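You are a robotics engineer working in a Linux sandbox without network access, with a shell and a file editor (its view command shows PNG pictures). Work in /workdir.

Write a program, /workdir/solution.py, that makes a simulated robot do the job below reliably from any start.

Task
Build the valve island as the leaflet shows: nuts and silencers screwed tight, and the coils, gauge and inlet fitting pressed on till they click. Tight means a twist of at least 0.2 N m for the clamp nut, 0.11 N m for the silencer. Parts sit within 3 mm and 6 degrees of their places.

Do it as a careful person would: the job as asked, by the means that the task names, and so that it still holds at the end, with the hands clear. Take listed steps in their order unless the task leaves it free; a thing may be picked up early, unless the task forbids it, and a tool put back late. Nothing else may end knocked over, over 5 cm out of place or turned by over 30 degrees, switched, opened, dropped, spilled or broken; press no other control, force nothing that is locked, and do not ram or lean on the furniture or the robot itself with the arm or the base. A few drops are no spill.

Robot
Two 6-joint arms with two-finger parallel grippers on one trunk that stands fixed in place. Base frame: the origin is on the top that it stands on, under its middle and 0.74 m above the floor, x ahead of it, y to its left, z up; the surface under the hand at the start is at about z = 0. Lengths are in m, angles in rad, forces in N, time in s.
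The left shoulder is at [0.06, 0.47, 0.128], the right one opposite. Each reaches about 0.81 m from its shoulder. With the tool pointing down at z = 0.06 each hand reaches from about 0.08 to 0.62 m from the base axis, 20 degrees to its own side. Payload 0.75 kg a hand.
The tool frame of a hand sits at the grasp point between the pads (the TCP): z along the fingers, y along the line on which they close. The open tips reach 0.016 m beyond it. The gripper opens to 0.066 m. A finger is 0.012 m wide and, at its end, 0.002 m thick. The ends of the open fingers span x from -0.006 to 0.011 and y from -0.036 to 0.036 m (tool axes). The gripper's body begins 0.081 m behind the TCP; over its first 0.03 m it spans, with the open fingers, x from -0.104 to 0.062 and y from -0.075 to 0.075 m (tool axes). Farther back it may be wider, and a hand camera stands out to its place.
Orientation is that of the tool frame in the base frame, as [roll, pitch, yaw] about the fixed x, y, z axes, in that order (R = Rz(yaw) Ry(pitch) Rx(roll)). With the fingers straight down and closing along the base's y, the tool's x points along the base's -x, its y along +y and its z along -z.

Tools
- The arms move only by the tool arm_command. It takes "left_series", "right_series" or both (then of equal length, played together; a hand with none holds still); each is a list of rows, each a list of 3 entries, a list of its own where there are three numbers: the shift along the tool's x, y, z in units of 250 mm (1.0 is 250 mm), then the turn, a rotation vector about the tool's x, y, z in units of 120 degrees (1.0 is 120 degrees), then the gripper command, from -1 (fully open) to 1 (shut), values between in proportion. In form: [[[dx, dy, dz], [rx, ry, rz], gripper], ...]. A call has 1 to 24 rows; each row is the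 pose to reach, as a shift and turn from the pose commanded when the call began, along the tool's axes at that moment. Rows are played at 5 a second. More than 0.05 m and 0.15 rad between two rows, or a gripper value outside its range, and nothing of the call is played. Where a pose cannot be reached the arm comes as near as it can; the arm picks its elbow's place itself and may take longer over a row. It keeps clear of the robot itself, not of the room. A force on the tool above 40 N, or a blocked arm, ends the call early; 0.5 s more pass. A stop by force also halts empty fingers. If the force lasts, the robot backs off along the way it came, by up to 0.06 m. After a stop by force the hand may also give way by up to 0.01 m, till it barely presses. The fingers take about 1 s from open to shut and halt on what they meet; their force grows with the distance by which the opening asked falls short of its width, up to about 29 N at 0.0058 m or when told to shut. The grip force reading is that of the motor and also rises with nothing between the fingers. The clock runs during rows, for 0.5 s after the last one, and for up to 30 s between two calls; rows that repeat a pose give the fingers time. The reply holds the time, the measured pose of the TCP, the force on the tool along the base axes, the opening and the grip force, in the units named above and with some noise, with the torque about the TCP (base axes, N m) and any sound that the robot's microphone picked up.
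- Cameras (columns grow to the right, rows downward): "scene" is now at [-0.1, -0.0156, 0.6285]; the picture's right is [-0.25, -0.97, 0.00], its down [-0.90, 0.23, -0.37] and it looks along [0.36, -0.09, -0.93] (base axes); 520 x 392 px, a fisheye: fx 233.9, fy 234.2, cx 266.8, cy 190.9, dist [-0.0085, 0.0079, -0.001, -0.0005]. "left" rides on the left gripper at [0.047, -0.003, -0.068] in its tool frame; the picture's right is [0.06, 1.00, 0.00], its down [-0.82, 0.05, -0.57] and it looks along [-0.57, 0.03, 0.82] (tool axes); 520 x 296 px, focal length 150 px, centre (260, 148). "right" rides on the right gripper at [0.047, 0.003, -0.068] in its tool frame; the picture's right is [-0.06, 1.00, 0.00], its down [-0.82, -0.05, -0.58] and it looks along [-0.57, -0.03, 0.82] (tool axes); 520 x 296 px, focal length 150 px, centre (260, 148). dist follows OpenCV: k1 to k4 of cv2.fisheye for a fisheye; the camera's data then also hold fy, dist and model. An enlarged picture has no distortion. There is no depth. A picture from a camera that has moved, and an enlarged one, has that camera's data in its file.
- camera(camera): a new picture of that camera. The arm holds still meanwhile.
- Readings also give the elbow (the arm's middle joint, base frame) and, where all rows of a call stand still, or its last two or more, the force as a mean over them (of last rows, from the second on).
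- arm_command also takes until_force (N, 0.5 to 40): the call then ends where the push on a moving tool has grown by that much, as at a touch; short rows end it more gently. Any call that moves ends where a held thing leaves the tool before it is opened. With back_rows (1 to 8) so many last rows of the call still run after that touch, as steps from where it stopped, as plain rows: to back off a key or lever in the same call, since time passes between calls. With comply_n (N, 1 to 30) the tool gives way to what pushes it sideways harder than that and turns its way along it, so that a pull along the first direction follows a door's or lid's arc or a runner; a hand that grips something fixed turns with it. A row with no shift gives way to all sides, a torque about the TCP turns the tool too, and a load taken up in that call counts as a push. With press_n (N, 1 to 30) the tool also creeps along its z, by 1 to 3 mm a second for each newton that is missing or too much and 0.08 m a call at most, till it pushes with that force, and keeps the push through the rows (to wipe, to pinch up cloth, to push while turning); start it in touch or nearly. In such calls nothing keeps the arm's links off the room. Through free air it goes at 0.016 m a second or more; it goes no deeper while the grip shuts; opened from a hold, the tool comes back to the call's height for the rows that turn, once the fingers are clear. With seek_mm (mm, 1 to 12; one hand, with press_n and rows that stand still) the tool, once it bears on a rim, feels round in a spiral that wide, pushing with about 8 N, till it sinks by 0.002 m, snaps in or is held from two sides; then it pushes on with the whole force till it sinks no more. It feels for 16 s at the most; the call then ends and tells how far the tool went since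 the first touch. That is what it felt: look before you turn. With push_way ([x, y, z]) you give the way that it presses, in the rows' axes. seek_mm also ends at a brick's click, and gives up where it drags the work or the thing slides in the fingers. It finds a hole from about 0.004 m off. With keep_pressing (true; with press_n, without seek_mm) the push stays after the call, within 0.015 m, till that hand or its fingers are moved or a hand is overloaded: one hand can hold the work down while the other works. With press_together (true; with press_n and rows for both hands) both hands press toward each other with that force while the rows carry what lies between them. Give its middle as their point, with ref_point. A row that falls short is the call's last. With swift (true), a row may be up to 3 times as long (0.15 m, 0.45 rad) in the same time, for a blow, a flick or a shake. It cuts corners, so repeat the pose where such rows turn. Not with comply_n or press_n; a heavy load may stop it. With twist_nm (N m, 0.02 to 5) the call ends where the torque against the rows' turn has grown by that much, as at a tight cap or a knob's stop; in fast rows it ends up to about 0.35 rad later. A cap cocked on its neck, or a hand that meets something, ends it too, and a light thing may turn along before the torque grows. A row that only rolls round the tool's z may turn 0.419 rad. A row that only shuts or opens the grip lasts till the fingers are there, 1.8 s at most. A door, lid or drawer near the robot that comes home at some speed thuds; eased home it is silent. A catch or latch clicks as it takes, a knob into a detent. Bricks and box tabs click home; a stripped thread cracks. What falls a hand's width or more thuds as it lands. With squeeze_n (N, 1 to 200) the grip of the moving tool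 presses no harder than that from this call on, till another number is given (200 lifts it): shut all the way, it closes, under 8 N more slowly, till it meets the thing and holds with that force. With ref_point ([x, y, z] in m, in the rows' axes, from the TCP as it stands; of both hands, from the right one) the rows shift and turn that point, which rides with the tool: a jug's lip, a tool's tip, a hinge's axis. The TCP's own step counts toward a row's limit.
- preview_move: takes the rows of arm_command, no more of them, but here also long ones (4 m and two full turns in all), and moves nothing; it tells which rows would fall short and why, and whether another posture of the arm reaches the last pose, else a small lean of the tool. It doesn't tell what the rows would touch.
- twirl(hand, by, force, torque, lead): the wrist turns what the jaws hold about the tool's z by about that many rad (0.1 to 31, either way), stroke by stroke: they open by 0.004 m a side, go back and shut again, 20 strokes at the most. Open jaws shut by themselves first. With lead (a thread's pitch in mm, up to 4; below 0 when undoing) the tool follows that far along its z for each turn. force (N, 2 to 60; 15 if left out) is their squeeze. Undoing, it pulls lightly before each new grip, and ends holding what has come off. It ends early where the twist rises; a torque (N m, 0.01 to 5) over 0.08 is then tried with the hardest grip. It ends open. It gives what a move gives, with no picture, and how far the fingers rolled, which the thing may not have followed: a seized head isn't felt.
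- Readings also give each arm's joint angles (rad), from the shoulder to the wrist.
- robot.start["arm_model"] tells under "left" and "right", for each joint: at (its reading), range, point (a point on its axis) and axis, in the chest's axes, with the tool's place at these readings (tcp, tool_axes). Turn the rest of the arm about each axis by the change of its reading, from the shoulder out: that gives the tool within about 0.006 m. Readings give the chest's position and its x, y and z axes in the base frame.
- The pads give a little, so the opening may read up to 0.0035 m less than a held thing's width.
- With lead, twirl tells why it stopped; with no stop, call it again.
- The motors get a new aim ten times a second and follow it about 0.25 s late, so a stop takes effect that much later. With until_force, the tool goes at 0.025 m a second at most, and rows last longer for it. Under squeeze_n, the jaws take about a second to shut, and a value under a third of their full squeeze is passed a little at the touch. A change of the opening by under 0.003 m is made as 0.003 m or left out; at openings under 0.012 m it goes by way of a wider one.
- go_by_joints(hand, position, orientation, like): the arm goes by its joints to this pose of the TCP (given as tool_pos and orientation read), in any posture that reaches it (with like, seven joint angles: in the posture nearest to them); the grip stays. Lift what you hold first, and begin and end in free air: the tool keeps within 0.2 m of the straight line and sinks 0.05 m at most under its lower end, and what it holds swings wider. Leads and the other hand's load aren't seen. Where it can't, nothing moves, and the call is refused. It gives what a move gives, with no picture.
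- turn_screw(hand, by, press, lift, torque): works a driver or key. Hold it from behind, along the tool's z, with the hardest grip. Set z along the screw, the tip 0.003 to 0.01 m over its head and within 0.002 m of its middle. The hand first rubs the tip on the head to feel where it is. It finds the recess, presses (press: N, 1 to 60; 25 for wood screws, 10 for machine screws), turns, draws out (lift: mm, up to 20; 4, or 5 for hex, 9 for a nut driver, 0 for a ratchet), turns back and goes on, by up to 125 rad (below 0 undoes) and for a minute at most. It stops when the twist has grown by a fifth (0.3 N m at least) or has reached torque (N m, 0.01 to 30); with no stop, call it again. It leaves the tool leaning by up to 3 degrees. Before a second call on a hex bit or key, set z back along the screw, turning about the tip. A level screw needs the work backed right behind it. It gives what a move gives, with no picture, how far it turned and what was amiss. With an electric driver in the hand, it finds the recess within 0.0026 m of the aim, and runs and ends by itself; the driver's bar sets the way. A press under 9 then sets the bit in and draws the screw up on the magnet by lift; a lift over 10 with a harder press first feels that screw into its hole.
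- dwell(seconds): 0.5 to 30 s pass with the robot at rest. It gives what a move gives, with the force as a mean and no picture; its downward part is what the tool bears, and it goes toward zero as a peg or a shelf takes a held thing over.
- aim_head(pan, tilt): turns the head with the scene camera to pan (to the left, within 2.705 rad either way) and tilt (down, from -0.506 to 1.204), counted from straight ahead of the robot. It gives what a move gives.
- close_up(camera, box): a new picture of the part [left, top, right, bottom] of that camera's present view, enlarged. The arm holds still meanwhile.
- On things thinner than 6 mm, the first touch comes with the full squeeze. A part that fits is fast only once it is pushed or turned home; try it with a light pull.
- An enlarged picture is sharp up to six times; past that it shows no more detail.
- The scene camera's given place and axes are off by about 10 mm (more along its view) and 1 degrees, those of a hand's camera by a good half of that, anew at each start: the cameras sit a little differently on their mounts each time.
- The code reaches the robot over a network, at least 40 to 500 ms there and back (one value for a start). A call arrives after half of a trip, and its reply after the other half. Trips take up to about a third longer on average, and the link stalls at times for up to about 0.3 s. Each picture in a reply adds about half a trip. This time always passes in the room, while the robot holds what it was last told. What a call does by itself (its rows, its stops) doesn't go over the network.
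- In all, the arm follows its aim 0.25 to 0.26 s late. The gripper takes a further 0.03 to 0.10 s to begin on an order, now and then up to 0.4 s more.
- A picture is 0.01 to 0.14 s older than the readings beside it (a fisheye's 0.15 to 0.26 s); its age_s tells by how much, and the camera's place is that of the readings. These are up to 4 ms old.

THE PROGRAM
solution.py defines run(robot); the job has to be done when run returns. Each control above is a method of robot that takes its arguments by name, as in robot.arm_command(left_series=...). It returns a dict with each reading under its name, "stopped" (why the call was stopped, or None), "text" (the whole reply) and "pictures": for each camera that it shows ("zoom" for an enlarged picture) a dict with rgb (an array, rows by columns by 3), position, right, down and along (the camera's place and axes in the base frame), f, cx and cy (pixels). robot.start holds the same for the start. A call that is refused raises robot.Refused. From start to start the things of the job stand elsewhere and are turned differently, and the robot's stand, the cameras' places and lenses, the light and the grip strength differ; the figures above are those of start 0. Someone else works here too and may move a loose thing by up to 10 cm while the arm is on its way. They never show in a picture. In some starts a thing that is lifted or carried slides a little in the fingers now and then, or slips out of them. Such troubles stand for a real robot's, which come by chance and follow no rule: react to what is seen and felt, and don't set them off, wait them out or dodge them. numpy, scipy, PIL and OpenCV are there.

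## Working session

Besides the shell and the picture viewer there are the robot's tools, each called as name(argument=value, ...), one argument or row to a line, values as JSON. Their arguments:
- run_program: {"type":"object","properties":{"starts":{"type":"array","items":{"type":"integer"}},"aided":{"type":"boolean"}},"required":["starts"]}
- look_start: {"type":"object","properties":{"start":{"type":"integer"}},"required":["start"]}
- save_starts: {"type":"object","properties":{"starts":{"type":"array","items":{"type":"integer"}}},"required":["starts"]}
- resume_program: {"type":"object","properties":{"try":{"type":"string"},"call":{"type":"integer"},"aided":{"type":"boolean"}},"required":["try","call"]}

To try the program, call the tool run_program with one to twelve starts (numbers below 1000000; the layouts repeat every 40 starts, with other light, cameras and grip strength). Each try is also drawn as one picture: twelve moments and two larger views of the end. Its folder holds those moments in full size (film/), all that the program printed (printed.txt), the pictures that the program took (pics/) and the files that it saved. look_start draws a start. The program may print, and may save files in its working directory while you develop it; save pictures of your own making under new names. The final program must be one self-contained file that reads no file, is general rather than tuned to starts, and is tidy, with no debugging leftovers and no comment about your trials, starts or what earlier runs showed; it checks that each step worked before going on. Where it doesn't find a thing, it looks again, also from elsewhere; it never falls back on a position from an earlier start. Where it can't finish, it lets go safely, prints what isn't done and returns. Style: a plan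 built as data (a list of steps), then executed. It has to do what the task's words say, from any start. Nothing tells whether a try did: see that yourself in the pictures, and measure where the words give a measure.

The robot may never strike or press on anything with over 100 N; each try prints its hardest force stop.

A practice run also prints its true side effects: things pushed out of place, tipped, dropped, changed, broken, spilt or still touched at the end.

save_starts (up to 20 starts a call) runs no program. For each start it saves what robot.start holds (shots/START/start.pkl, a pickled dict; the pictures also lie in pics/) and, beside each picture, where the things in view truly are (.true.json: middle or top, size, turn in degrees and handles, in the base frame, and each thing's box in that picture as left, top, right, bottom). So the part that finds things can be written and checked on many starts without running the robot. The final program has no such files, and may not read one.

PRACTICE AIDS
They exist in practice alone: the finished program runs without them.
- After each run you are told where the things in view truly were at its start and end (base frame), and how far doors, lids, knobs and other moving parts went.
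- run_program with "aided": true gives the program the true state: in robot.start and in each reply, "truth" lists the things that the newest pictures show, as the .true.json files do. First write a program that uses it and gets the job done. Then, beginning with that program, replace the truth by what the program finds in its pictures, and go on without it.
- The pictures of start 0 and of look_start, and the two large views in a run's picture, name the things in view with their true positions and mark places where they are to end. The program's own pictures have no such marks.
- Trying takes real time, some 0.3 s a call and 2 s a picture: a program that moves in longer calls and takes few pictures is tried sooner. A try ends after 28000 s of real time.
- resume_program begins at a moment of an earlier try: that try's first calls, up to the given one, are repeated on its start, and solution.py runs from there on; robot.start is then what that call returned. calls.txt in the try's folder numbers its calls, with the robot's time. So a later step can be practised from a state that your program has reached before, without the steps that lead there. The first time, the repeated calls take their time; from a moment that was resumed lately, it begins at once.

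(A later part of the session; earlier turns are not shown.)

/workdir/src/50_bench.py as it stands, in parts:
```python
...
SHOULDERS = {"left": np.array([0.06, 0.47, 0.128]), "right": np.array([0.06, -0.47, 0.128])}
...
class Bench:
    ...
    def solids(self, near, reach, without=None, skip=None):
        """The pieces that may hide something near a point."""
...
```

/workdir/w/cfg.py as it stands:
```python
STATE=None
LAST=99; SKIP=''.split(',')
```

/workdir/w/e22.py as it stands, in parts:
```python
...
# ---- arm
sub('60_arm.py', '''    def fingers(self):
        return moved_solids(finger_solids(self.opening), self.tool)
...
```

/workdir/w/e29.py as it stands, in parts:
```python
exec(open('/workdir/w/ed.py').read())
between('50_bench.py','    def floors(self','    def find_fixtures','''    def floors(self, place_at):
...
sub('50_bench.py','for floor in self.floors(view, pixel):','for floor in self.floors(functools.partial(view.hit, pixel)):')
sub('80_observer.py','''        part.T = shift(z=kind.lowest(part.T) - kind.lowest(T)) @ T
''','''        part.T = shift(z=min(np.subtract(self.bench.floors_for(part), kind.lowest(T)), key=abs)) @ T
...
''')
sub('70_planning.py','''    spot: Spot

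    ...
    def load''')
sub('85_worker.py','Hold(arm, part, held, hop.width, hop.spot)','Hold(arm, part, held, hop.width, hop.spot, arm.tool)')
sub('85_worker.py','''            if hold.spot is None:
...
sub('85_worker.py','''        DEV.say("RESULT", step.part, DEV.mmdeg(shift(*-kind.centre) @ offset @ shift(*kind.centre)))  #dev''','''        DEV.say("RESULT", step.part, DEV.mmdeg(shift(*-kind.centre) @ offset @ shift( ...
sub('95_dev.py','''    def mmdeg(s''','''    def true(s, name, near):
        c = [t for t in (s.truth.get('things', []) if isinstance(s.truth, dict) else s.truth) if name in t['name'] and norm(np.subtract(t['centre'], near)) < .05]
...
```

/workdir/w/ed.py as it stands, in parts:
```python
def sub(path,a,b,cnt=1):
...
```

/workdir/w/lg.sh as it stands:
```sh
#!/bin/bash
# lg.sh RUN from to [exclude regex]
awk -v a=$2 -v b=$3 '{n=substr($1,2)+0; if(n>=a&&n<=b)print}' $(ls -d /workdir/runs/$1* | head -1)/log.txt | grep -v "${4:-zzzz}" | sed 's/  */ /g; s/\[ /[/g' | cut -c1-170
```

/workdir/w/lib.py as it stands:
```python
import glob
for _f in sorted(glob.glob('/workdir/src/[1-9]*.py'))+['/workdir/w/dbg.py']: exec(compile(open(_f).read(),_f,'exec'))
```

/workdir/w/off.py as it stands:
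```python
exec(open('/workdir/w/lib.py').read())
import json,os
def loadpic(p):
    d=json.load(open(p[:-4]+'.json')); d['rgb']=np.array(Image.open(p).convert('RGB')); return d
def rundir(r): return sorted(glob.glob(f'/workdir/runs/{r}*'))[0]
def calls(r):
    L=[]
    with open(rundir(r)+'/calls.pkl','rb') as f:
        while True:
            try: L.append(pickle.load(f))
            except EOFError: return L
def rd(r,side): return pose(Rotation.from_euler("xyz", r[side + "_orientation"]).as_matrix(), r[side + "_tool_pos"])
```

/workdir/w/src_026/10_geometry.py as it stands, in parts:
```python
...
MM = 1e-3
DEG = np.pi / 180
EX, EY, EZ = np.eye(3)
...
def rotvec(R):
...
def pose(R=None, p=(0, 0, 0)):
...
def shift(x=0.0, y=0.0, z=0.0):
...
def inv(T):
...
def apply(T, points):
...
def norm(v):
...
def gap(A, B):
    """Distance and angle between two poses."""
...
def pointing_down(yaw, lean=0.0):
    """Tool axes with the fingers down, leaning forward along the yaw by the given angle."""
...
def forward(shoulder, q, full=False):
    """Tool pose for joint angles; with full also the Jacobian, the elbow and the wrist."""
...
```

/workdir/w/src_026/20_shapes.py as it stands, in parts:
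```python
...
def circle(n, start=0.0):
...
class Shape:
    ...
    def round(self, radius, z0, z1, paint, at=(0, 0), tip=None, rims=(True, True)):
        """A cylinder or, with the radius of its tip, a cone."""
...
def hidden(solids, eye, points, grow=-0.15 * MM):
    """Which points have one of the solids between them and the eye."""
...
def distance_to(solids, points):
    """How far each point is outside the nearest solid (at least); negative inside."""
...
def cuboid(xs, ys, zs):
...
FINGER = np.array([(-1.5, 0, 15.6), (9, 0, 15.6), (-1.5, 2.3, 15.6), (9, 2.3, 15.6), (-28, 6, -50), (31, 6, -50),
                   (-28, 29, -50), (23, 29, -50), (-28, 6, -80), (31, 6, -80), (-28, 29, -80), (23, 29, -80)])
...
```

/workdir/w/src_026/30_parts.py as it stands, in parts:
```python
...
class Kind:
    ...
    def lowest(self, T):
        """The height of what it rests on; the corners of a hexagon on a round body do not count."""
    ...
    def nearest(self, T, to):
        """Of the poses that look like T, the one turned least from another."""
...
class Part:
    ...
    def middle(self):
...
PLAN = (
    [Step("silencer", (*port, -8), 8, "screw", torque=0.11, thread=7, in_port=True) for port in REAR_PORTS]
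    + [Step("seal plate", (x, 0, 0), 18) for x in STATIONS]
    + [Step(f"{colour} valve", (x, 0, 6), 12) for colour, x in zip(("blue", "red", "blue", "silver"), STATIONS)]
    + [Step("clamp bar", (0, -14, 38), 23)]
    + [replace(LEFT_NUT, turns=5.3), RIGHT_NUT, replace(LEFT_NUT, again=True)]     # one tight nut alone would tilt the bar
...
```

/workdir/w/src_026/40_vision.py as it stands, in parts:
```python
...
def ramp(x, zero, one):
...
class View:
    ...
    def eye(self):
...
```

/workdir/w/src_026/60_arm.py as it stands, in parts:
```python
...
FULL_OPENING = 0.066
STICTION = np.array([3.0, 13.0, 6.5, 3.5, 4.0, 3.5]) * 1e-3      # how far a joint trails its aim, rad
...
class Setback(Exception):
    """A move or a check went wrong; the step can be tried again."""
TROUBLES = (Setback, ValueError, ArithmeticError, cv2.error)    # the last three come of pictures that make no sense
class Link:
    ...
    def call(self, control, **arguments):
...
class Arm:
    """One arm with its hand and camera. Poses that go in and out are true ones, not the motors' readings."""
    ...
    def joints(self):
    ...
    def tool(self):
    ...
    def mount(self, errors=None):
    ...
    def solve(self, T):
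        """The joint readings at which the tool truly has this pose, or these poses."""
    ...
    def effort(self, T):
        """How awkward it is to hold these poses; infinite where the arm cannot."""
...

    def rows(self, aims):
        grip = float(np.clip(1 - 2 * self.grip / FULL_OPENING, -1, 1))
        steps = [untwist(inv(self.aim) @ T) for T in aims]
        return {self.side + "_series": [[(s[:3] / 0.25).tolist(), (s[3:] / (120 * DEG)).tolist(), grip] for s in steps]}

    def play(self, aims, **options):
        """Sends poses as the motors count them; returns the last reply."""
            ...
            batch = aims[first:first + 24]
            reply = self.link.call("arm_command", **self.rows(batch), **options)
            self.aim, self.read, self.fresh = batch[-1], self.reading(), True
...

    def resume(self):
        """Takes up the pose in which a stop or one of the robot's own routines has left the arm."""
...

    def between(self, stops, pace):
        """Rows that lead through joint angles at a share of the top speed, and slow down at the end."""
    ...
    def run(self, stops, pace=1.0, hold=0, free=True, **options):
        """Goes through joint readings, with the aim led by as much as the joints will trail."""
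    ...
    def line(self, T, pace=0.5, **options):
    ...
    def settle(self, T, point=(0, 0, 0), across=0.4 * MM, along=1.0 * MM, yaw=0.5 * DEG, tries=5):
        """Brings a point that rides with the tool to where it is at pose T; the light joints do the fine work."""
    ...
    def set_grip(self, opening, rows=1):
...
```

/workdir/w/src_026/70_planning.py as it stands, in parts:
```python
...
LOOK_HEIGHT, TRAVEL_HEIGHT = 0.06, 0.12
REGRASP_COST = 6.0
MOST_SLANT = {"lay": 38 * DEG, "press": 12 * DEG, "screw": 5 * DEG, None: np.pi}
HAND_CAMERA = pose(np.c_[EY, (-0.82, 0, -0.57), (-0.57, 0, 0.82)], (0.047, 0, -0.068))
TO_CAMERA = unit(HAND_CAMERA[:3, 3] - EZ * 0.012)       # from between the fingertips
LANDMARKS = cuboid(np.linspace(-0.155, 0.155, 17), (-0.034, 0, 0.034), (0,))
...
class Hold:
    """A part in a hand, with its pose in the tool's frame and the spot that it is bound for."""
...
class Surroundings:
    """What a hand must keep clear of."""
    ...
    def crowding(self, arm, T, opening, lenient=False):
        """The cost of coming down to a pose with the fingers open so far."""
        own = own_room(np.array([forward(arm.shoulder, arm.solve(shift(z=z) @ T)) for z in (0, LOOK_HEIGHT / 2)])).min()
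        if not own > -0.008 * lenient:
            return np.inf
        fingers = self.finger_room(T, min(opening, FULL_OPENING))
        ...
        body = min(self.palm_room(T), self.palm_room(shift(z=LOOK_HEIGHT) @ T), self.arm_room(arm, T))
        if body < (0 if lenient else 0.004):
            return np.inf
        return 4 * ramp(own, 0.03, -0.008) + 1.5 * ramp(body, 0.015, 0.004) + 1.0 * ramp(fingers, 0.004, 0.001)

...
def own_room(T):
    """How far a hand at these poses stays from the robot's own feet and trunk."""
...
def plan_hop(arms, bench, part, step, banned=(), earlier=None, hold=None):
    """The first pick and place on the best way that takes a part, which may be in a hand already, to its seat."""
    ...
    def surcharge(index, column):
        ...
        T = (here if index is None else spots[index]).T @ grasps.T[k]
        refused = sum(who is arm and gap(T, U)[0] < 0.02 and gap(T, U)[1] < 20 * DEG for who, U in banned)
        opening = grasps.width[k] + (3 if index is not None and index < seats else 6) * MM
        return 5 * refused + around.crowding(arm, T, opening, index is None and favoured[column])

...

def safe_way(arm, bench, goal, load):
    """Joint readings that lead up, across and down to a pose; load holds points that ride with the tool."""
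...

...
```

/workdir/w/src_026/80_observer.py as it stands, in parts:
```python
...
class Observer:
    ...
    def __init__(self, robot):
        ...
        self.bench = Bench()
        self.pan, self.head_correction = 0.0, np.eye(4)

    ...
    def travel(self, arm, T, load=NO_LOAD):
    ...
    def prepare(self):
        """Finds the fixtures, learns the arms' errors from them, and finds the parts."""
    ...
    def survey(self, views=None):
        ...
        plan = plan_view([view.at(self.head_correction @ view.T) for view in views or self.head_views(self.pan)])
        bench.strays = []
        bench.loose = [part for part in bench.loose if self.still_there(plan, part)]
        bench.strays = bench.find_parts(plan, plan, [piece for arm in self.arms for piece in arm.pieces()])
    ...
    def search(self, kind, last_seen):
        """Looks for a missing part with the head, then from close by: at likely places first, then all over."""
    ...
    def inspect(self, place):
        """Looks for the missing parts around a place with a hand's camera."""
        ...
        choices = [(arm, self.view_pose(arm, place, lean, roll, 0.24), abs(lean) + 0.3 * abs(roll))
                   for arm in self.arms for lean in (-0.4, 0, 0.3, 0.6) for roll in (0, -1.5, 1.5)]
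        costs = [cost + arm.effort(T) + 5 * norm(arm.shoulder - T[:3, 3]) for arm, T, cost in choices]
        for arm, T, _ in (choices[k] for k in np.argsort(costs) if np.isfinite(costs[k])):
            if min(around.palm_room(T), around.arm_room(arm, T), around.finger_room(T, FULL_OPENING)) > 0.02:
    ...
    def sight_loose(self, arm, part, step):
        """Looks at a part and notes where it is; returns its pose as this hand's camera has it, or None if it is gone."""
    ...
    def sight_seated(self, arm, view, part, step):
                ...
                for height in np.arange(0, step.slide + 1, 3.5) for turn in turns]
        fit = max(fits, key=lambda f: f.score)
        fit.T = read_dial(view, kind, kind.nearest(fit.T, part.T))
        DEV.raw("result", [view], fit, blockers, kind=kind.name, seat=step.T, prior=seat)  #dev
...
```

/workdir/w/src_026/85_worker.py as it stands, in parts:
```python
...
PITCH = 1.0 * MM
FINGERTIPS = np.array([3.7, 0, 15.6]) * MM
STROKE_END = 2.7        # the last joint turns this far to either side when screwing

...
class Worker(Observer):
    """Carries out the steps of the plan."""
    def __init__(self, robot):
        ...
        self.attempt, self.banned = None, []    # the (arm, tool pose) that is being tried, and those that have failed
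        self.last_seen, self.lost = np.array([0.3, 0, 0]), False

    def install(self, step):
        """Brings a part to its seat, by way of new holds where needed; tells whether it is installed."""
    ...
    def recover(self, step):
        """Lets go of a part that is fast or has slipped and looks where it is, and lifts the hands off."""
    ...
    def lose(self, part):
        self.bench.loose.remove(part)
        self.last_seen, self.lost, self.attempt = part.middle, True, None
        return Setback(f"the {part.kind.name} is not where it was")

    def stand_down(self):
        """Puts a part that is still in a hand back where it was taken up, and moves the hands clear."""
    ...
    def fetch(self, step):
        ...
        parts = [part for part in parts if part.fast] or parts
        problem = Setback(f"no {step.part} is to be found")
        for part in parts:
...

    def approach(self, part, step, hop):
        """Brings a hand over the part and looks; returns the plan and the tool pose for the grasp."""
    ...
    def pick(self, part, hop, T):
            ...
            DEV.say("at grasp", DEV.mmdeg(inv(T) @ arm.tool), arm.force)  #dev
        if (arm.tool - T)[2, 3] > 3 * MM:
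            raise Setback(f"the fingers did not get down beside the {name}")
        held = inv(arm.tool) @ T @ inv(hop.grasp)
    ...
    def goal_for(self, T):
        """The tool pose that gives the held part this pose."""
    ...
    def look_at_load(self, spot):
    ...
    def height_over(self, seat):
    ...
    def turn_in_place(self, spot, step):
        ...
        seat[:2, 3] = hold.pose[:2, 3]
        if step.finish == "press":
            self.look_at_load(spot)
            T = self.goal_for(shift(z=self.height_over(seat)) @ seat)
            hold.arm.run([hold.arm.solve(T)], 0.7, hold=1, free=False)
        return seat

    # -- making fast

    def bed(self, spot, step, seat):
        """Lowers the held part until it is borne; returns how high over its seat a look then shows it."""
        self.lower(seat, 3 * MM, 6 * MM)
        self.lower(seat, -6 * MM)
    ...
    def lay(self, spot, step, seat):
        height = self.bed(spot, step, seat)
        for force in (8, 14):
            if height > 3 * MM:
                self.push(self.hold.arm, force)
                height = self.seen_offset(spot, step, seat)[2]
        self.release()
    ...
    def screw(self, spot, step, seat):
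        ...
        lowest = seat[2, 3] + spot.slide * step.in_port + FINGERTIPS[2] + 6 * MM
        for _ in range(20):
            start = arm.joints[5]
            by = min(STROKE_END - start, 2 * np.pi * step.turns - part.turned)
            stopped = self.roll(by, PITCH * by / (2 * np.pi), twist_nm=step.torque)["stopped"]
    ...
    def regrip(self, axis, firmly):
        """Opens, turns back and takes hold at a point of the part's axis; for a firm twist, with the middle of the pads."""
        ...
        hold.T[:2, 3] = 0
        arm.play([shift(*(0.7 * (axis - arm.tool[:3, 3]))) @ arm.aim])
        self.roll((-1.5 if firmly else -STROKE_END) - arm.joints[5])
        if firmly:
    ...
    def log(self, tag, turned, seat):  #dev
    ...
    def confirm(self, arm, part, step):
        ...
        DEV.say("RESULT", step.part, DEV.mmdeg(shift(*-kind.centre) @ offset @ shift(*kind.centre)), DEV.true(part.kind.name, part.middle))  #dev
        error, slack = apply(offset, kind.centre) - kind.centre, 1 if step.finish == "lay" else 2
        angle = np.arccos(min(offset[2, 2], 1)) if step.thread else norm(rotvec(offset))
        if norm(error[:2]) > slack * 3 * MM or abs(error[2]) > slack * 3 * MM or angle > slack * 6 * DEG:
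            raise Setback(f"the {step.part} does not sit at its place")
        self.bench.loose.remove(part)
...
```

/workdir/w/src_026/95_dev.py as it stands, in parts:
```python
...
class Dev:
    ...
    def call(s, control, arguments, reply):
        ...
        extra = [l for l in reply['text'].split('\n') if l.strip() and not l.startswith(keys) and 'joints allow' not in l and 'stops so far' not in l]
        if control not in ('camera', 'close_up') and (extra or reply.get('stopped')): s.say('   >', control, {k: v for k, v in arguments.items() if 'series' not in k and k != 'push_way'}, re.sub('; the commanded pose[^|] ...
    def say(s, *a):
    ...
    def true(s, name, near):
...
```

```bash
cd /workdir; w/lg.sh 026_start9 666 693 'held\|eyelet' | cut -c1-130; for s in 4 5 6 8 9 10 12 13 14 17; do echo -n "$s: "; awk '/STEP/{s=$4} /FELT/{printf "s%s%s ", s, substr($0,index($0,"FELT")+4)}' runs/026_start$s/log.txt | sed 's/  */ /g; s/\[ /[/g' | awk '{gsub(/ [-0-9.]+ [-0-9.]+ [-0-9.]+ *\]/,"]"); print}'; echo; done | grep -v '^$'
```

```text
[668 1242s] island 1 0.74 1148.29 [-1.05 -1.37 -0.31] [0.44 -0.49 0.1 ]
[668 1242s] off [1.27 -0.61 33.02 0.77 0.18 0. ]
[670 1246s] settled 1 [0.5 -0.29 18.15 0.39 -0.06 0.06]
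[671 1246s] island 1 0.74 1024.87 [-1.35 -1.04 -0.37] [0.41 -0.36 0.16]
[671 1246s] off [1.58 0.6 18.23 0.33 0.04 -0. ]
[672 1248s] settled 1 [-0.18 0.21 17.84 0.31 0.07 0.09]
[673 1250s] lowered -1.66 [0.6 0.23 14.05 0.75 0.11 -0.06] [0.8 0.1 2.4]
[674 1251s] lowered 0.05 [0.39 0.52 13.61 0.41 0.24 -0.13] [3.1 6.2 1. ]
[675 1252s] lowered 2.2 [0.34 0.55 13.62 0.29 0.2 -0.01] [-1.4 -0.2 11.5]
[676 1252s] island 1 0.75 1015.59 [-1.15 -1.34 -0.52] [0.44 -0.36 0.13]
[676 1252s] off [1.9 1.43 13.94 0.3 0. -0. ]
[678 1267s] > arm_command {'until_force': 1} stopped in row 3 (right hand): the force on the tool changed by as much as was asked
[678 1267s] pushed 1 [0.2, 2.4, 1.7] [224.86 -190.33 104.65]
[678 1267s] FELT [11.51 3.99 4.95 0.21 0.3 0.43]
[680 1270s] island 1 0.74 1129.16 [-1.12 -1.04 -0.11] [0.58 -0.42 0.12]
[680 1270s] off [-0.41 0.75 30.3 -4.6 14.8 -0. ]
[682 1276s] settled 1 [-0.31 -0.65 17.15 0.56 -0.09 -0.08]
[683 1276s] island 1 0.73 1033.59 [-1.24 -1.24 0.32] [0.5 -0.72 -0.5 ]
[683 1276s] off [0.6 0.13 17.01 0.72 -0.28 -0. ]
[686 1281s] settled 3 [0.13 0.26 16.95 0.94 -0.06 0.15]
[687 1282s] lowered 0.09 [0.1 1.74 14.67 1.09 -0.11 0.15] [1.1 1.2 1.8]
[688 1283s] lowered 0.98 [0.1 0.49 13.16 0.98 -0.15 0.22] [-1.1 -1.8 0.9]
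[689 1285s] lowered 2.99 [0.18 -0.04 12.78 0.78 -0.24 0.15] [1.3 -0.7 10.4]
[690 1285s] island 1 0.74 1034.24 [-1.15 -0.96 0.5 ] [0.51 -0.72 -0.51]
[690 1285s] off [1.16 0.73 13.08 0.81 -0.34 -0. ]
[692 1292s] > arm_command {'until_force': 1} stopped in row 4 (right hand): the force on the tool changed by as much as was asked
[692 1292s] pushed 1 [-0.1, -0.3, -1.9] [240.73 -193.26 104.41]
[692 1292s] FELT [-0.43 -1.61 5.53 0.48 -0.63 0.51]
[693 1294s] lowered 0.56 [-0.03 -0.08 5.55 0.48 -0.63 0.51] [-0.7 -1.4 8.6]
4: s1 [-1.25 0.71 7.13] s1 [0.05 0.78 6.76] s2 [-0.35 -0.69 0.56] s3 [0.47 -0.68 -1.39] s6 [0.39 0.62 0.24] s7 [-0.19 -0.18 0.56] s9 [-1.48 -6. 12.6] s10 [-1.85 -1.05 -1.47] s12 [-1.43 0.37 6.08] s14 [0.22 -1.79 2.11] s15 [-0.95 0.49 0.43] s18 [-0.97 -0.69 1.08] s19 [-1.02 1.4 0.05] 
5: s7 [0.13 -0.3 -0.59] s8 [-0.52 -0.24 0.34] s14 [0.61 0.44 0.51] s15 [0.32 0.69 1.01] s16 [0.49 0.28 2.81] s17 [0.48 -0.51 2.51] s18 [-0.47 -0.23 -0.45] s19 [-0.28 0.48 1.02] 
6: s4 [-0.41 -1.08 -0.46] s6 [0.52 -0.05 -0.17] s7 [-0.39 -0.15 -0.15] s8 [0.39 1.9 -0.1] s10 [-2.65 1.2 5.07] s12 [-1.36 0.78 6.32] s19 [0.44 -4.38 6.57] s19 [-0.98 -1.1 2.34] 
8: s2 [0.65 0.46 0.87] s3 [-0.85 -0.98 0.63] s4 [-0.54 -0.25 0.86] s6 [-0.88 -0.88 0.67] s7 [-0.46 -1.14 0.9] s8 [-1.65 0.53 0.77] s10 [1.15 -0.8 0.2] s14 [0.55 1.25 2.23] s18 [0.71 -0.28 1.75] s19 [-0.44 1.36 0.26] 
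9: s2 [-0. -1.03 1.47] s3 [-0.99 1.21 0.15] s8 [-1.09 2.99 0.21] s10 [-2.41 -0.42 5.22] s11 [-0.76 -1.89 6.51] s12 [11.51 3.99 4.95] s12 [-0.43 -1.61 5.53] s16 [-1.59 -0.73 1.61] s18 [0.19 -1.24 1.72] 
10: s3 [-0.07 -0.8 0.71] s8 [1.32 -0.27 0.65] s18 [0.86 -0.06 0.98] 
12: s0 [1.19 0.71 7.75] s1 [-0.7 1.72 7.37] s1 [-1.59 3.86 6.69] s1 [-0.5 1.92 7.25] s2 [-0.63 0.31 -0.8] s4 [2.11 -0.03 3.04] s5 [-1.47 0.34 -0.31] s6 [1.49 0.75 -0.11] s8 [1.16 -0.66 0.75] s9 [1.17 -0.62 -0.43] s11 [0.11 0.79 6.15] s14 [-0.24 0.2 1.26] s15 [-1.39 -0.03 0.63] s17 [-0.42 -0.35 1.7] s19 [0.09 -2.34 4.9] 
13: s2 [0.57 0.18 -0.14] s4 [-0.33 -0.81 1.37] s6 [-0.01 -0.9 0.4] s7 [-0.17 -0.81 0.2] s9 [0.64 -0.6 0.83] s14 [-0.68 0.07 2.23] s16 [-0.19 -0.58 3.18] s18 [-0.98 0.42 1.33] s19 [-1.17 0.31 0.45] 
14: s2 [-0.13 0.17 0.78] s3 [-1.03 0.98 0.35] s7 [-0.67 0.5 0.48] s9 [0.53 0.16 0.11] s10 [-0.06 -1.02 7.66] s11 [-0.65 0.57 6.2] s16 [1.9 -0.61 1.09] 
17: s4 [0.06 -0.84 0.21] s5 [-0.37 0.56 0.57] s10 [1.64 0.51 6.44] s15 [-0.23 0.22 -0.39] s17 [0.27 0.39 2.36] s19 [-0.47 0.97 0.04] 
```

```bash
cd /workdir; cat > w/rs.py <<'E'
import sys,glob,re,numpy as np,collections
D=collections.defaultdict(list)
for f in [g for a in sys.argv[1:] for g in glob.glob(f'/workdir/runs/{a}*/log.txt')]:
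    for l in open(f):
        m=re.search(r'RESULT (.*?) \[(.*?)\]',l)
        if m: D[m[1]].append([float(x) for x in m[2].split()])
np.set_printoptions(precision=1,suppress=True,linewidth=200)
for k,v in D.items():
    v=np.array(v); print(f'{k:14s}',len(v),'xy max',np.hypot(v[:,0],v[:,1]).max().round(1),'z',np.sort(v[:,2])[[0,1,-3,-2,-1]],'tilt',np.sort(np.hypot(v[:,3],v[:,4]))[-2:],'yaw',np.sort(np.abs(v[:,5]))[-4:])
E
python3 w/rs.py 026; grep -h 'RESULT gauge' runs/026*/log.txt | sed 's/  */ /g'; sed -n '/^def read_dial/,/^def /p' src/40_vision.py
```

```text
silencer       20 xy max 3.2 z [-0.3  0.   1.5  2.   2.1] tilt [0.7 0.8] yaw [21.5 25.7 26.3 29.1]
seal plate     44 xy max 0.7 z [-1.1 -0.9  1.3  1.4  1.6] tilt [0.7 1.4] yaw [0.5 0.9 0.9 1.2]
blue valve     22 xy max 1.2 z [-0.4  0.1  1.7  2.5  2.7] tilt [1.7 2. ] yaw [0.3 0.4 0.7 0.9]
red valve      11 xy max 0.8 z [-0.4 -0.1  0.9  1.9  2.1] tilt [1.1 2.3] yaw [0.3 0.4 0.6 0.8]
silver valve   11 xy max 1.0 z [-1.1 -0.3  0.9  1.   1.8] tilt [1.1 1.5] yaw [0.5 0.7 0.8 0.8]
clamp bar      11 xy max 1.0 z [-2.3 -1.   1.3  2.6 31.3] tilt [1.4 1.6] yaw [0.2 0.2 0.2 0.4]
clamp nut      30 xy max 1.0 z [-0.5 -0.3  1.5  1.6  5.4] tilt [1.1 1.2] yaw [13.7 14.3 14.7 15. ]
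coil           40 xy max 1.5 z [-1.3 -1.1  1.3  1.6  1.9] tilt [1.4 1.9] yaw [1.7 1.7 2.1 2.8]
gauge          11 xy max 0.4 z [-0.4 -0.2  0.4  0.5  0.6] tilt [0.7 0.7] yaw [1.  1.2 1.2 2.1]
inlet fitting  11 xy max 0.4 z [-0.3  0.   1.2  1.8  1.9] tilt [0.6 0.7] yaw [ 4.1  4.1  5.  23.7]
[1013 1946s] RESULT gauge [-0.37 -0.15 -0.41 0.07 0.31 -2.13] 
[527 1102s] RESULT gauge [ 0.25 -0.24 0.62 -0.35 -0.32 -1.2 ] 
[1056 2071s] RESULT gauge [-0.15 -0.08 0.27 -0.2 0.25 0.4 ] 
[925 1625s] RESULT gauge [-0.3 -0.04 0.22 -0.08 0.71 -0.39] 
[905 1642s] RESULT gauge [-0.19 -0.08 0.04 0.16 0.23 0.96] 
[982 1793s] RESULT gauge [-0.18 -0.02 0.09 -0.14 0.09 0.37] 
[976 1909s] RESULT gauge [-0.11 0.03 0.06 -0.14 0.33 -0.52] 
[957 1810s] RESULT gauge [-0.1 -0.01 -0.23 -0.13 0.07 -0.21] TRUE [281 288 38] y-90 t0
[971 1778s] RESULT gauge [-0.34 0.05 0.37 0.02 0.71 -0.25] 
[938 1721s] RESULT gauge [ 0.15 -0.04 0.47 -0.32 0.04 1.18] 
[922 1668s] RESULT gauge [-0.25 0.13 0.44 -0.43 -0.15 0.09] TRUE [231 38 38] y-91 t0
def read_dial(view, kind, T):
    """The pose of a part, turned so that its x lies along its needle if it shows one."""
    if not kind.dial or unit(view.eye - apply(T, 2 * kind.centre)) @ T[:3, 2] < 0.4:
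        return T
    spokes = circle(360)[:, None] * np.linspace(3.5, 9.5, 9)[:, None] * MM + kind.centre * 2
    uv = view.project(apply(T, spokes)).astype(np.float32)
    light = cv2.remap(view.tone, uv, None, cv2.INTER_LINEAR, borderMode=cv2.BORDER_REPLICATE).mean((1, 2))
    darkness = sum(np.roll(np.roll(light, 10) + np.roll(light, -10) - 2 * light, k) for k in (-2, -1, 0, 1, 2))
    return T @ spin(darkness.argmax() * DEG)
```

```bash
cd /workdir; w/lg.sh 026_start5 484 530 'settled\|eyelet\|island' | cut -c1-150| sed 's/stopped in row/sir/; s/arm_command//' | head -42;  python3 w/sh.py 026_start5 3 0.8 'seated|held|bar' 495 512
```

```text
[486 912s] held 0.92 [0.62 0.06 -0.18] [0.13 -0.29 0.09]
[486 912s] off [0.31 -0.24 27.46 -0.13 -0.01 0.37]
[488 917s] lowered -1.47 [0.18 0.62 23.34 0.02 -0.14 0.29] [7.5 13.8 -0.2]
[489 919s] lowered 0.36 [0.63 0.5 22.8 0.02 -0.32 0.19] [-3.2 -5.2 -2.7]
[490 920s] lowered 2.51 [0.64 0.36 22.51 0.02 -0.32 0.07] [-0.6 -0.1 0.1]
[491 922s] lowered 1.95 [0.31 0.52 19.51 0.07 -0.32 0.12] [2.2 5.1 0.7]
[492 923s] lowered 2.69 [0.3 0.74 17.81 0.07 -0.32 0.13] [1.9 5.3 1.6]
[493 925s] lowered 2.09 [0.66 0.92 15.09 0.71 -0.61 -0.04] [1.2 3.8 0.5]
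[494 927s] lowered 2.65 [0.53 0.44 10.71 0.28 -0.6 0.24] [0.1 1. 0.7]
[495 928s] lowered 3.52 [0.62 0.28 6.63 0.08 -0.61 0.14] [1.7 2.6 2.3]
[496 930s] lowered 1.48 [0.77 0.3 6.1 0.19 -0.84 0.28] [4.8 11.7 -1. ]
[497 932s] lowered 1.27 [0.82 0.62 3.86 0.38 -1.01 0.07] [0.9 1.2 0.6]
[498 934s] lowered 3.18 [0.81 0.64 3.66 0.38 -1.01 0.13] [0.2 0.3 0.6]
[499 935s] lowered 4.59 [1.05 0.22 3.01 0.29 -1.13 0.08] [0.3 1.6 3.4]
[501 935s] held 0.79 [0.02 -0.08 0.17] [0.76 0.27 0.38]
[501 935s] off [0.79 0.41 2.66 1.3 -1.3 0.32]
[505 942s] seated clamp bar 0.83 [0.05 -0.21 31.29 0.94 -1.06 -179.8 ] [0.82 0.82 0.81 0.77 0.77 0.61 0.83]
[505 942s] RESULT clamp bar [-0.01 -0.15 31.29 -0.67 -0.6 0.19] TRUE [286 150 75] y-90 t0
[505 942s] SETBACK the clamp bar does not sit at its place
[505 942s] hop clamp bar left cost 0.17 legs 1 slant 0.0 checked 2 [285.09 147.44 101.38 0.06 1. 89.95] -> [285.3 147.49 70.08 0. 0. 89.76]
[509 954s] seated clamp bar 0.83 [0.46 -0.05 -2.51 2.16 0.32 -179.84] [0.83 0.82 0.78 0.77 0.63 0.58 0.56]
[509 954s] hop clamp bar left cost 0.67 legs 1 slant 0.0 checked 7 [285.24 147.03 67.57 -1.24 0.92 89.9 ] -> [285.3 147.49 70.08 0. 0. 89.76]
[511 957s] seated clamp bar 0.85 [0.21 -0.16 -1.51 1.4 -0.94 -179.66] [0.84 0.85 0.83 0.71 0.69 0.58 0.57]
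[511 957s] hop clamp bar left cost 0.42 legs 1 slant 0.0 checked 5 [285.13 147.28 68.57 -0.23 1.18 90.09] -> [285.3 147.49 70.08 0. 0. 89.76]
[513 962s] at grasp [-0.21 0.25 -0.36 0.01 0.02 -0.12] [-0.8 -0.9 2.3]
[514 964s] gripped 17.6 18.0 33.0
[515 965s] lowered 2.04 [-0.01 0.01 -1.91 0.73 0.9 0.33] [-0.7 0.4 8.4]
[517 965s] held 0.76 [1.67 -0.25 -1.56] [-0.75 0.41 0.11]
[517 965s] off [0.91 0.06 -0.13 -0.04 0.45 0.21]
[521 973s] seated clamp bar 0.86 [0.38 0.1 -2.26 2. 0.23 -179.61] [0.86 0.86 0.73 0.73 0.72 0.55 0.49]
[521 973s] RESULT clamp bar [0.27 0.09 -2.26 0.15 -1.28 0.38] TRUE [286 150 75] y-90 t0
[521 973s] saved real 788 cpu 67
[521 973s] STEP 11 clamp nut
[521 973s] hop clamp nut left cost 0.27 legs 1 slant 0.0 checked 2 [418.72 257.62 0.05 0.01 0.37 16.87] -> [285.69 239.49 80.08 0. 0. 119.76]
[523 978s] part clamp nut 0.87 [-1.27 0.86 0.71] low 0.7
[523 978s] hop clamp nut left cost 0.29 legs 1 slant 0.0 checked 2 [417.51 258.54 0.06 0.39 -0.17 22.85] -> [285.69 239.49 80.08 0. 0. 119.76]
[526 985s] at grasp [-1.42 0.19 -1.01 0.08 -0.03 -0.06] [0.7 -0.5 2.6]
[527 986s] gripped 23.0 25.1 33.1
[529 992s] held 0.92 [-1.46 0.01 -0.26] [0.01 0.03 -6.83]
[530 992s] off [2.54 -0.77 29.82 0.56 -0.46 0. ]
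4
```

View /workdir/w/c.png

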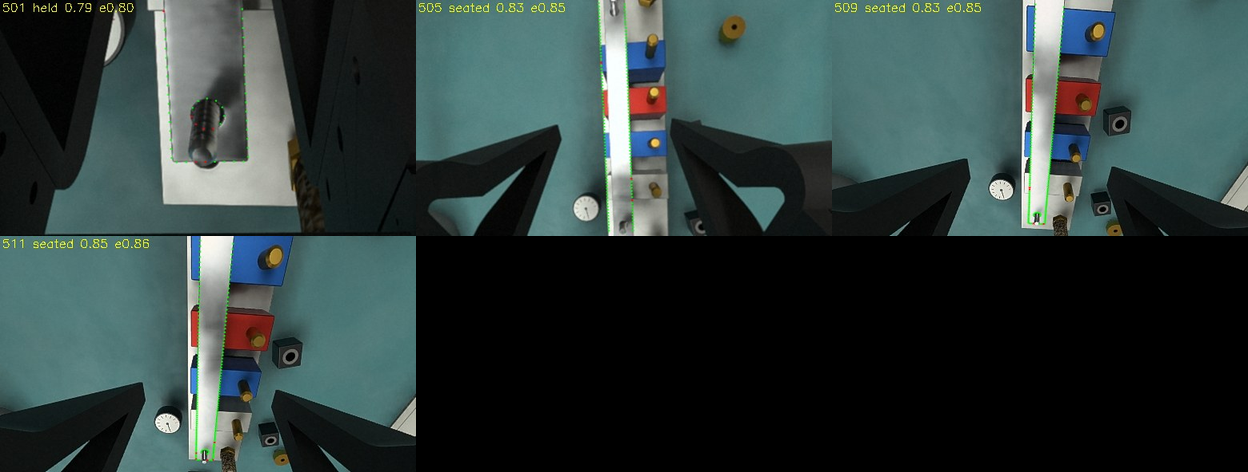

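```bash
cd /workdir; export OMP_NUM_THREADS=1 OPENBLAS_NUM_THREADS=1; head -20 src/10_geometry.py; python3 - <<'E'
exec(open('/workdir/w/ed.py').read())
# preview
sub('60_arm.py','''    def rows(self, aims):
        grip = float(np.clip(1 - 2 * self.grip / FULL_OPENING, -1, 1))
''','''    def rows(self, aims, opening):
        grip = float(np.clip(1 - 2 * opening / FULL_OPENING, -1, 1))
''')
sub('60_arm.py','**self.rows(batch)','**self.rows(batch, self.grip)')
sub('60_arm.py','''    def resume(self):''','''    def may_descend(self, T, height, opening):
        """Asks the robot whether its own body lets the hand come down from a height to a pose."""
        stops = self.solve(np.array([shift(z=z) @ T for z in (height + 0.02, height, height / 2, -2 * MM)]))
        if np.isnan(stops).any():
            return False
        stops = [*np.linspace(self.joints, stops[0], 6)[1:], *(stops[1:] + np.sign(np.diff(stops, axis=0)) * STICTION)]
        text = self.link.call("preview_move", **self.rows([forward(self.shoulder, q) for q in stops], opening))["text"]
        short = re.search(r"short: rows? ([^(]*)", text)
        return not short or max(map(int, re.findall(r"\\d+", short[1])), default=0) <= len(stops) - 3

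    def resume(self):''')
sub('70_planning.py','''        if not own > -0.008 * lenient:
''','''        if not own > -0.015:
''')
sub('70_planning.py','''        if body < (0 if lenient else 0.004):
''','''        if body < (0 if lenient else 0.004) or own < 0.03 and not arm.may_descend(T, LOOK_HEIGHT, opening):
''')
sub('95_dev.py',"if control not in ('camera', 'close_up') and","if control not in ('camera', 'close_up', 'preview_move') and")
# drag
sub('70_planning.py','''def safe_way(''','''def plan_drag(arms, bench, part, banned):
    """An arm, a pose with its fingertips on top of a part, and a way along which they drag it into the open."""
    kind, around, all_things = part.kind, Surroundings(bench, part), Surroundings(bench)
    body = apply(part.T, kind.cloud)
    top = np.r_[part.middle[:2], body[np.linalg.norm((body - part.middle)[:, :2], axis=1) < 6 * MM, 2].max()]
    ways = DRAG_LENGTH * circle(24)
    room = np.array([[around.tree.query(body[::3] + way * share)[0].min() for share in (0, 0.15, 0.4, 0.7, 1)] for way in ways])
    ways_cost = 4 * ramp(room[:, -1], 0.035, 0) + np.where(room.min(1) < np.minimum(room[:, 0], 4 * MM) - MM, np.inf, 0)
    poses = [pose(pointing_down(yaw, lean), top) for yaw in np.arange(24) * 15 * DEG for lean in (0, 0.3, -0.3, 0.6, -0.6, 0.85, -0.85)]
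    poses = np.array([shift(*(top + EZ * MM - lowest_tip(T))) @ T for T in poses])
    options = []
    for arm, (way, cost) in itertools.product(arms, zip(ways, ways_cost)):
        ends = shift(*way) @ poses
        costs = cost + arm.effort(np.array([poses, shift(z=LOOK_HEIGHT) @ poses])).max(0) + arm.effort(ends) + 2 * (1 + poses[:, 2, 2])
        costs += 4 * ramp(own_room(ends), 0.06, 0) + [5 * times_refused(banned, arm, T) for T in poses]
        options += [(costs[k], arm, k, way) for k in np.flatnonzero(np.isfinite(costs))]
    crowding_at = functools.cache(lambda arm, k: all_things.crowding(arm, poses[k], DRAG_OPENING))
    best, choice = np.inf, None
    for cost, arm, k, way in sorted(options, key=lambda option: option[0]):
        if cost < best and cost + crowding_at(arm, k) < best:
            total = cost + crowding_at(arm, k) + around.crowding(arm, shift(*way) @ poses[k], DRAG_OPENING)
            if total < best:
                best, choice = total, (arm, poses[k], way)
    DEV.say("drag", kind.name, best, choice and (choice[0].side, DEV.mmdeg(choice[1]), choice[2] / MM))  #dev
    return choice


def lowest_tip(T):
    """The middle of the fingertips' lower edge."""
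    return min(apply(T, cuboid(FINGER[:2, 0], (0,), FINGER[:1, 2]) * MM), key=lambda point: point[2]) if T[2, 2] > -0.99 else apply(T, FINGERTIPS)


def times_refused(banned, arm, T):
    return sum(who is arm and norm((T - U)[:3, 3]) < 0.02 and gap(T, U)[1] < 20 * DEG for who, U in banned)


def safe_way(''')
sub('70_planning.py','''        refused = sum(who is arm and gap(T, U)[0] < 0.02 and gap(T, U)[1] < 20 * DEG for who, U in banned)
''','')
sub('70_planning.py','5 * refused +','5 * times_refused(banned, arm, T) +')
sub('70_planning.py','''REGRASP_COST = 6.0
''','''REGRASP_COST = 6.0
DRAG_LENGTH, DRAG_OPENING = 0.04, 0.006
FINGERTIPS = np.array([3.7, 0, 15.6]) * MM
''')
sub('85_worker.py','''FINGERTIPS = np.array([3.7, 0, 15.6]) * MM
''','')
between('85_worker.py','''        problem = Setback(f"no {step.part} is to be found")''','''    def approach(self''','''        if not parts:
            raise Setback(f"no {step.part} is to be found")
        for part in parts:
            try:
                hop = plan_hop(self.arms, self.bench, part, step, self.banned)
            except Setback:
                continue
            self.current, self.last_seen, self.misses = part, part.middle, self.misses + 1
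            if self.misses <= 3 or not self.drag(part, step):
                return self.pick(part, *self.approach(part, step, hop))
            break
        else:
            if not any(self.drag(part, step) for part in parts):
                for part in parts:
                    self.doubt(part)
        raise Setback(f"no hand could take the {step.part} where it lay")

    def doubt(self, part):
        """Forgets a part unless a close look finds it again."""
        self.bench.loose.remove(part)
        self.inspect(part.middle * (1, 1, 0))
        if not any(p.kind is part.kind and norm(p.middle - part.middle) < 0.03 for p in self.bench.loose):
            self.bench.refuted.append((part.kind, part.middle))

    def drag(self, part, step):
        """Drags a part into the open with the fingertips on its top; tells whether there was a way to try that."""
        on_bench = not part.fast and part.kind.lowest(part.T) < 0.025
        choice = plan_drag(self.arms, self.bench, part, self.banned) if on_bench else None
        if choice is None:
            return False
        (arm, T, way), middle, self.misses = choice, part.middle, 0
        self.attempt, arm.grip = (arm, T), FULL_OPENING
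        self.travel(arm, shift(z=LOOK_HEIGHT) @ T)
        seen = self.sight_loose(arm, part, step)
        if seen is None:
            raise self.lose(part)
        if norm(part.middle - middle) < 0.01:
            T = shift(*(apply(seen, part.kind.centre) - middle)) @ T
            arm.set_grip(DRAG_OPENING)
            arm.line(shift(z=0.012) @ T, 0.3, hold=1)
            arm.settle(shift(z=0.012) @ T, FINGERTIPS, across=MM, along=3 * MM, yaw=3 * DEG, tries=2)
            arm.line(T, 0.15, hold=1, free=False)
            start, aims = arm.tool, [shift(*(way * share)) @ arm.aim for share in np.linspace(-0.5, 1.15, 24).clip(0)]
            arm.play(aims, press_n=5, push_way=(arm.tool[:3, :3].T @ -EZ).tolist())
            part.T = shift(*(arm.tool - start)[:2, 3]) @ part.T
            DEV.say("dragged", (arm.tool - start)[:3, 3] / MM, arm.force)  #dev
            arm.line(shift(z=0.04) @ arm.tool, 0.3, free=False)
        self.attempt, self.current = None, part
        return True

''')
sub('85_worker.py','''        self.last_seen, self.lost = np.array([0.3, 0, 0]), False
''','''        self.last_seen, self.lost = np.array([0.3, 0, 0]), False
        self.misses = 0     # tries in a row at taking up a part
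''')
sub('85_worker.py','''        self.bench.loose.remove(part)
        self.hold, self.attempt, self.link.sounds = Hold(arm, part, held, hop.width, hop.spot, arm.tool), None, ""
''','''        self.bench.loose.remove(part)
        self.hold = Hold(arm, part, held, hop.width, hop.spot, arm.tool)
        self.attempt, self.misses, self.link.sounds = None, 0, ""
''')
sub('85_worker.py','self.last_seen, self.lost, self.attempt = part.middle, True, None','self.last_seen, self.lost, self.attempt, self.misses = part.middle, True, None, 0')
sub('85_worker.py','''if (arm.tool - T)[2, 3] > 3 * MM:
            raise Setback(f"the fingers did not get down''','''if (arm.tool - T)[2, 3] > 4.5 * MM:
            raise Setback(f"the fingers did not get down''')
# screw
sub('85_worker.py','''        for _ in range(20):
            start = arm.joints[5]
''','''        if axis[2] < lowest - 2 * MM:       # the part has slid up between the fingers
            axis[2] = lowest
            self.regrip(axis, firmly=False)
        for _ in range(20):
            start = arm.joints[5]
''')
sub('85_worker.py','''        arm.play([shift(*(0.7 * (axis - arm.tool[:3, 3]))) @ arm.aim])
''','''        if axis[2] - arm.tool[2, 3] > 1.5 * MM:
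            arm.line(pose(arm.tool[:3, :3], axis), 0.2, hold=1)
        else:
            arm.play([shift(*(0.7 * (axis - arm.tool[:3, 3]))) @ arm.aim])
''')
sub('85_worker.py','''        error, slack = apply(offset, kind.centre) - kind.centre, 1 if step.finish == "lay" else 2
        angle = np.arccos(min(offset[2, 2], 1)) if step.thread else norm(rotvec(offset))
        if norm(error[:2]) > slack * 3 * MM or abs(error[2]) > slack * 3 * MM or angle > slack * 6 * DEG:
''','''        error = apply(offset, kind.centre) - kind.centre - EZ * max(step.thread * MM - step.turns * PITCH, 0)
        angle = np.arccos(min(offset[2, 2], 1)) if step.thread else norm(rotvec(offset))
        if norm(error[:2]) > (3 if step.finish == "lay" else 6) * MM or abs(error[2]) > 3.2 * MM or angle > 6.5 * DEG:
''')
# turn before pressing
sub('85_worker.py','''        if step.finish == "press":
            self.look_at_load(spot)
            T = self.goal_for(shift(z=self.height_over(seat)) @ seat)
            hold.arm.run([hold.arm.solve(T)], 0.7, hold=1, free=False)
        return seat
''','''        if step.finish == "press":
            self.look_at_load(spot)
            self.square_up(seat)
        return seat

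    def square_up(self, seat):
        """Turns the held part, where it stands, to agree with its seat."""
        hold = self.hold
        T = self.goal_for(pose(hold.part.kind.nearest(seat, hold.pose)[:3, :3] if hold.part.kind.turns == 6 else seat[:3, :3], hold.pose[:3, 3]))
        hold.arm.run([hold.arm.solve(T)], 0.7, hold=1, free=False)
''')
sub('85_worker.py','''        self.bed(spot, step, seat)
        hold.part.fast = True
''','''        self.bed(spot, step, seat)
        if step.kind.turns > 4 and abs(rotvec(inv(seat) @ step.kind.nearest(hold.pose, seat))[2]) > 3 * DEG:
            self.square_up(seat)
        hold.part.fast = True
''')
sub('80_observer.py','''        fit = max(fits, key=lambda f: f.score)
        fit.T = read_dial''','''        fit = max(fits, key=lambda f: f.score - 2.5 * abs(apply(f.T, kind.centre)[2] - part.middle[2]))
        fit.T = read_dial''')
# inspect
sub('80_observer.py','''        costs = [cost + arm.effort(T) + 5 * norm(arm.shoulder - T[:3, 3]) for arm, T, cost in choices]
''','''        solids, spots = bench.solids(place, 0.2), place + cuboid(*[np.linspace(-0.08, 0.08, 17)] * 2, (0.006,))
        spots = spots[distance_to(solids, spots) > 3 * MM]
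        weights = 1 + 10 * hidden(solids, self.head_eye, spots)
        costs = [cost + arm.effort(T) + 5 * norm(arm.shoulder - T[:3, 3])
                 + 8 * weights @ hidden(solids, (T @ arm.mount())[:3, 3], spots) / (weights.sum() + 1) for arm, T, cost in choices]
''')
sub('80_observer.py','for lean in (-0.4, 0, 0.3, 0.6) for roll in (0, -1.5, 1.5)]','for lean in (-0.7, -0.4, 0, 0.3, 0.6) for roll in (0, -1.5, 1.5)]')
sub('80_observer.py','self.pan, self.head_correction = 0.0, np.eye(4)','self.pan, self.head_correction, self.head_eye = 0.0, np.eye(4), np.array([-0.1, 0, 0.63])')
sub('80_observer.py','''        bench.strays = []
        bench.loose =''','''        bench.strays, self.head_eye = [], plan.eye
        bench.loose =''')
E
grep -n "^import\|^from" src/*.py
```

```text
"""Builds the valve island with two arms, guided by the head camera and the hand cameras."""
import contextlib
import copy
import functools
import itertools
from dataclasses import dataclass, field, replace

import cv2
import numpy as np
from scipy.optimize import least_squares
from scipy.spatial import ConvexHull, cKDTree
from scipy.spatial.transform import Rotation

MM = 1e-3
DEG = np.pi / 180
EX, EY, EZ = np.eye(3)


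# ---------------------------------------------------------------- rigid motions

src/10_geometry.py:2:import contextlib
src/10_geometry.py:3:import copy
src/10_geometry.py:4:import functools
src/10_geometry.py:5:import itertools
src/10_geometry.py:6:from dataclasses import dataclass, field, replace
src/10_geometry.py:8:import cv2
src/10_geometry.py:9:import numpy as np
src/10_geometry.py:10:from scipy.optimize import least_squares
src/10_geometry.py:11:from scipy.spatial import ConvexHull, cKDTree
src/10_geometry.py:12:from scipy.spatial.transform import Rotation
src/95_dev.py:3:import re, pickle, time, os, sys, traceback
src/95_dev.py:4:from PIL import Image
```

```bash
cd /workdir; export OMP_NUM_THREADS=1 OPENBLAS_NUM_THREADS=1; python3 - <<'E'
exec(open('/workdir/w/ed.py').read())
sub('10_geometry.py','import itertools\n','import itertools\nimport re\n')
between('85_worker.py','''    def square_up(self''','''    # -- making fast''','''    def square_up(self, seat, most=2 * np.pi):
        """Turns the held part, where it stands, to agree with its seat."""
        arm = self.hold.arm
        q = arm.solve(self.goal_for(pose(seat[:3, :3], self.hold.pose[:3, 3])))
        if np.abs(q - arm.joints).max() < most:
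            arm.run([q], 0.7, hold=1, free=False)

''')
sub('85_worker.py','''        if step.kind.turns > 4 and abs(rotvec(inv(seat) @ step.kind.nearest(hold.pose, seat))[2]) > 3 * DEG:
            self.square_up(seat)
''','''        seat = step.kind.nearest(seat, hold.pose)
        if step.kind.turns > 4 and abs(rotvec(inv(seat) @ hold.pose)[2]) > 3 * DEG:
            self.square_up(seat, most=0.7)
''')
E
cat > w/x10.py <<'E'
def run(robot):
  try:
    w=Worker(robot); w.prepare(); DEV.save(w)
    for name in ("clamp bar","silencer","inlet fitting","red valve","gauge","clamp nut","coil","clamp bar"):
        step=next(s for s in PLAN if s.part==name); P=[p for p in w.bench.loose if p.kind is step.kind]
        if not P: continue
        p=min(P,key=lambda p:min(norm((p.middle-s)[:2]) for s in SHOULDERS.values()))
        for k in range(2):
          try:
            m=p.middle; t=time.process_time(); r=w.drag(p,step); DEV.say("DRAG",name,r,m/MM,p.middle/MM,'cpu',time.process_time()-t)
            if not r: break
            if norm(p.middle-m)<.02: continue
            arm=min(w.arms,key=lambda a:a.tool[2,3]); arm.grip=FULL_OPENING; arm.line(shift(z=.03)@arm.tool); s=w.sight_loose(arm,p,step); DEV.say("AFTER",s is not None,(p.middle-m)/MM,DEV.true(name,p.middle)); break
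          except TROUBLES as e: DEV.say("SETBACK",e if isinstance(e,Setback) else traceback.format_exc()); w.recover(step); break
    w.stand_down()
  except Exception: DEV.say("CRASH",traceback.format_exc())
E
./build.sh dev w/cfg.py w/x10.py; cat > w/f3.py <<'E'
exec(open('/workdir/w/why.py').read().split("if __name__")[0])
Arm.may_descend=lambda s,T,h,o: own_room(T)>0
w=ld('/workdir/runs/026_start11/st/463.pkl'); DEV.echo=True
for p in w.bench.loose:
    t=time.time(); plan_drag(w.arms,w.bench,p,[]); print(p.middle*1e3,time.time()-t)
E
python3 w/f3.py
```

```text
2769 solution.py
[463 0s] drag clamp bar 0.27 ('right', array([ 359.73, -257.89,   29.74,   68.88, -166.3 ,   -0.  ]), array([ 28.28, -28.28,   0.  ]))
[ 357.11 -260.51    7.97] 0.2778763771057129
[463 0s] drag coil 0.43 ('right', array([ 495.9 , -179.48,   44.73,  -42.26,  157.71,    6.39]), array([ 10.35, -38.64,   0.  ]))
[ 492.44 -181.48   13.17] 0.3337671756744385
[463 0s] drag clamp nut 0.72 ('left', array([468.8 ,   8.63,  34.04,  56.36, 136.07, -17.44]), array([ 38.64, -10.35,   0.  ]))
[469.78   7.65   7.55] 0.21481060981750488
[463 0s] drag coil 0.36 ('right', array([457.06, -98.91,  44.73, -62.7 , 151.38,   9.48]), array([38.64, 10.35,  0.  ]))
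[ 454.24 -101.73   13.16] 0.9167053699493408
[463 0s] drag clamp nut 0.58 ('right', array([ 242.96, -192.01,   31.45,  158.7 ,  -65.74,   23.99]), array([-40.,   0.,   0.]))
[ 245.2  -194.26    7.56] 0.34798097610473633
[463 0s] drag gauge 0.17 ('right', array([ 461.89, -279.83,   53.46,   46.59, -173.87,   -0.  ]), array([-34.64, -20.  ,   0.  ]))
[ 458.68 -281.68   18.44] 1.1088814735412598
[463 0s] drag coil 0.2 ('right', array([ 435.49, -454.16,   42.84,    0.  ,  180.  ,    0.  ]), array([ -0., -40.,   0.]))
[ 431.79 -454.16   13.22] 0.29427218437194824
[463 0s] drag coil 0.19 ('right', array([ 279.8 , -672.02,   42.57,   68.88,  166.3 ,    0.  ]), array([-20.  , -34.64,   0.  ]))
[ 277.18 -669.4    13.02] 0.3649160861968994
[463 0s] drag inlet fitting 0.17 ('right', array([ 440.3 , -175.88,   32.42,   68.88, -166.3 ,   -0.  ]), array([-28.28,  28.28,   0.  ]))
[ 437.69 -178.49    7.31] 0.5945994853973389
[463 0s] drag silencer 0.73 ('right', array([ 228.48, -541.41,   33.77,  -37.88, -141.37,  -11.72]), array([-10.35, -38.64,   0.  ]))
[ 221.92 -537.62   10.01] 0.39941978454589844
[463 0s] drag silencer inf None
[ 170.9  -469.35    9.7 ] 0.20681309700012207
```

```bash
cd /workdir; export OMP_NUM_THREADS=1 OPENBLAS_NUM_THREADS=1; cat > w/tt.py <<'E'
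# tt.py RUN name : true poses over time
exec(open('/workdir/w/off.py').read())
seen=set()
for i,c in enumerate(calls(sys.argv[1])):
    T=c[2].get('truth') or []
    for t in (T.get('things',[]) if isinstance(T,dict) else T):
        k=(t['name'],*np.round(t['centre'],3),t['yaw'],t['tilt'])
        if sys.argv[2] in t['name'] and k not in seen and (len(sys.argv)<4 or int(sys.argv[3])<=i<=int(sys.argv[4])): seen.add(k); print(i+1,t['name'],t['centre'],t['yaw'],t['tilt'])
E
python3 w/tt.py 026_start11 silencer | head; python3 - <<'E'
from PIL import Image
a=Image.open('/workdir/runs/026_start11/dbg/0055_028_near.jpg').crop((60,0,380,150)).resize((960,450),Image.LANCZOS)
b=Image.open('/workdir/runs/026_start11/dbg/0052_026_survey.jpg').crop((1100,420,1500,780)).resize((500,450),Image.LANCZOS)
W=Image.new('RGB',(1460,450)); W.paste(a,(0,0)); W.paste(b,(960,0)); W.save('/workdir/w/c.png')
E
```

```text
1 silencer [0.218, -0.547, 0.009] 149.0 91
```

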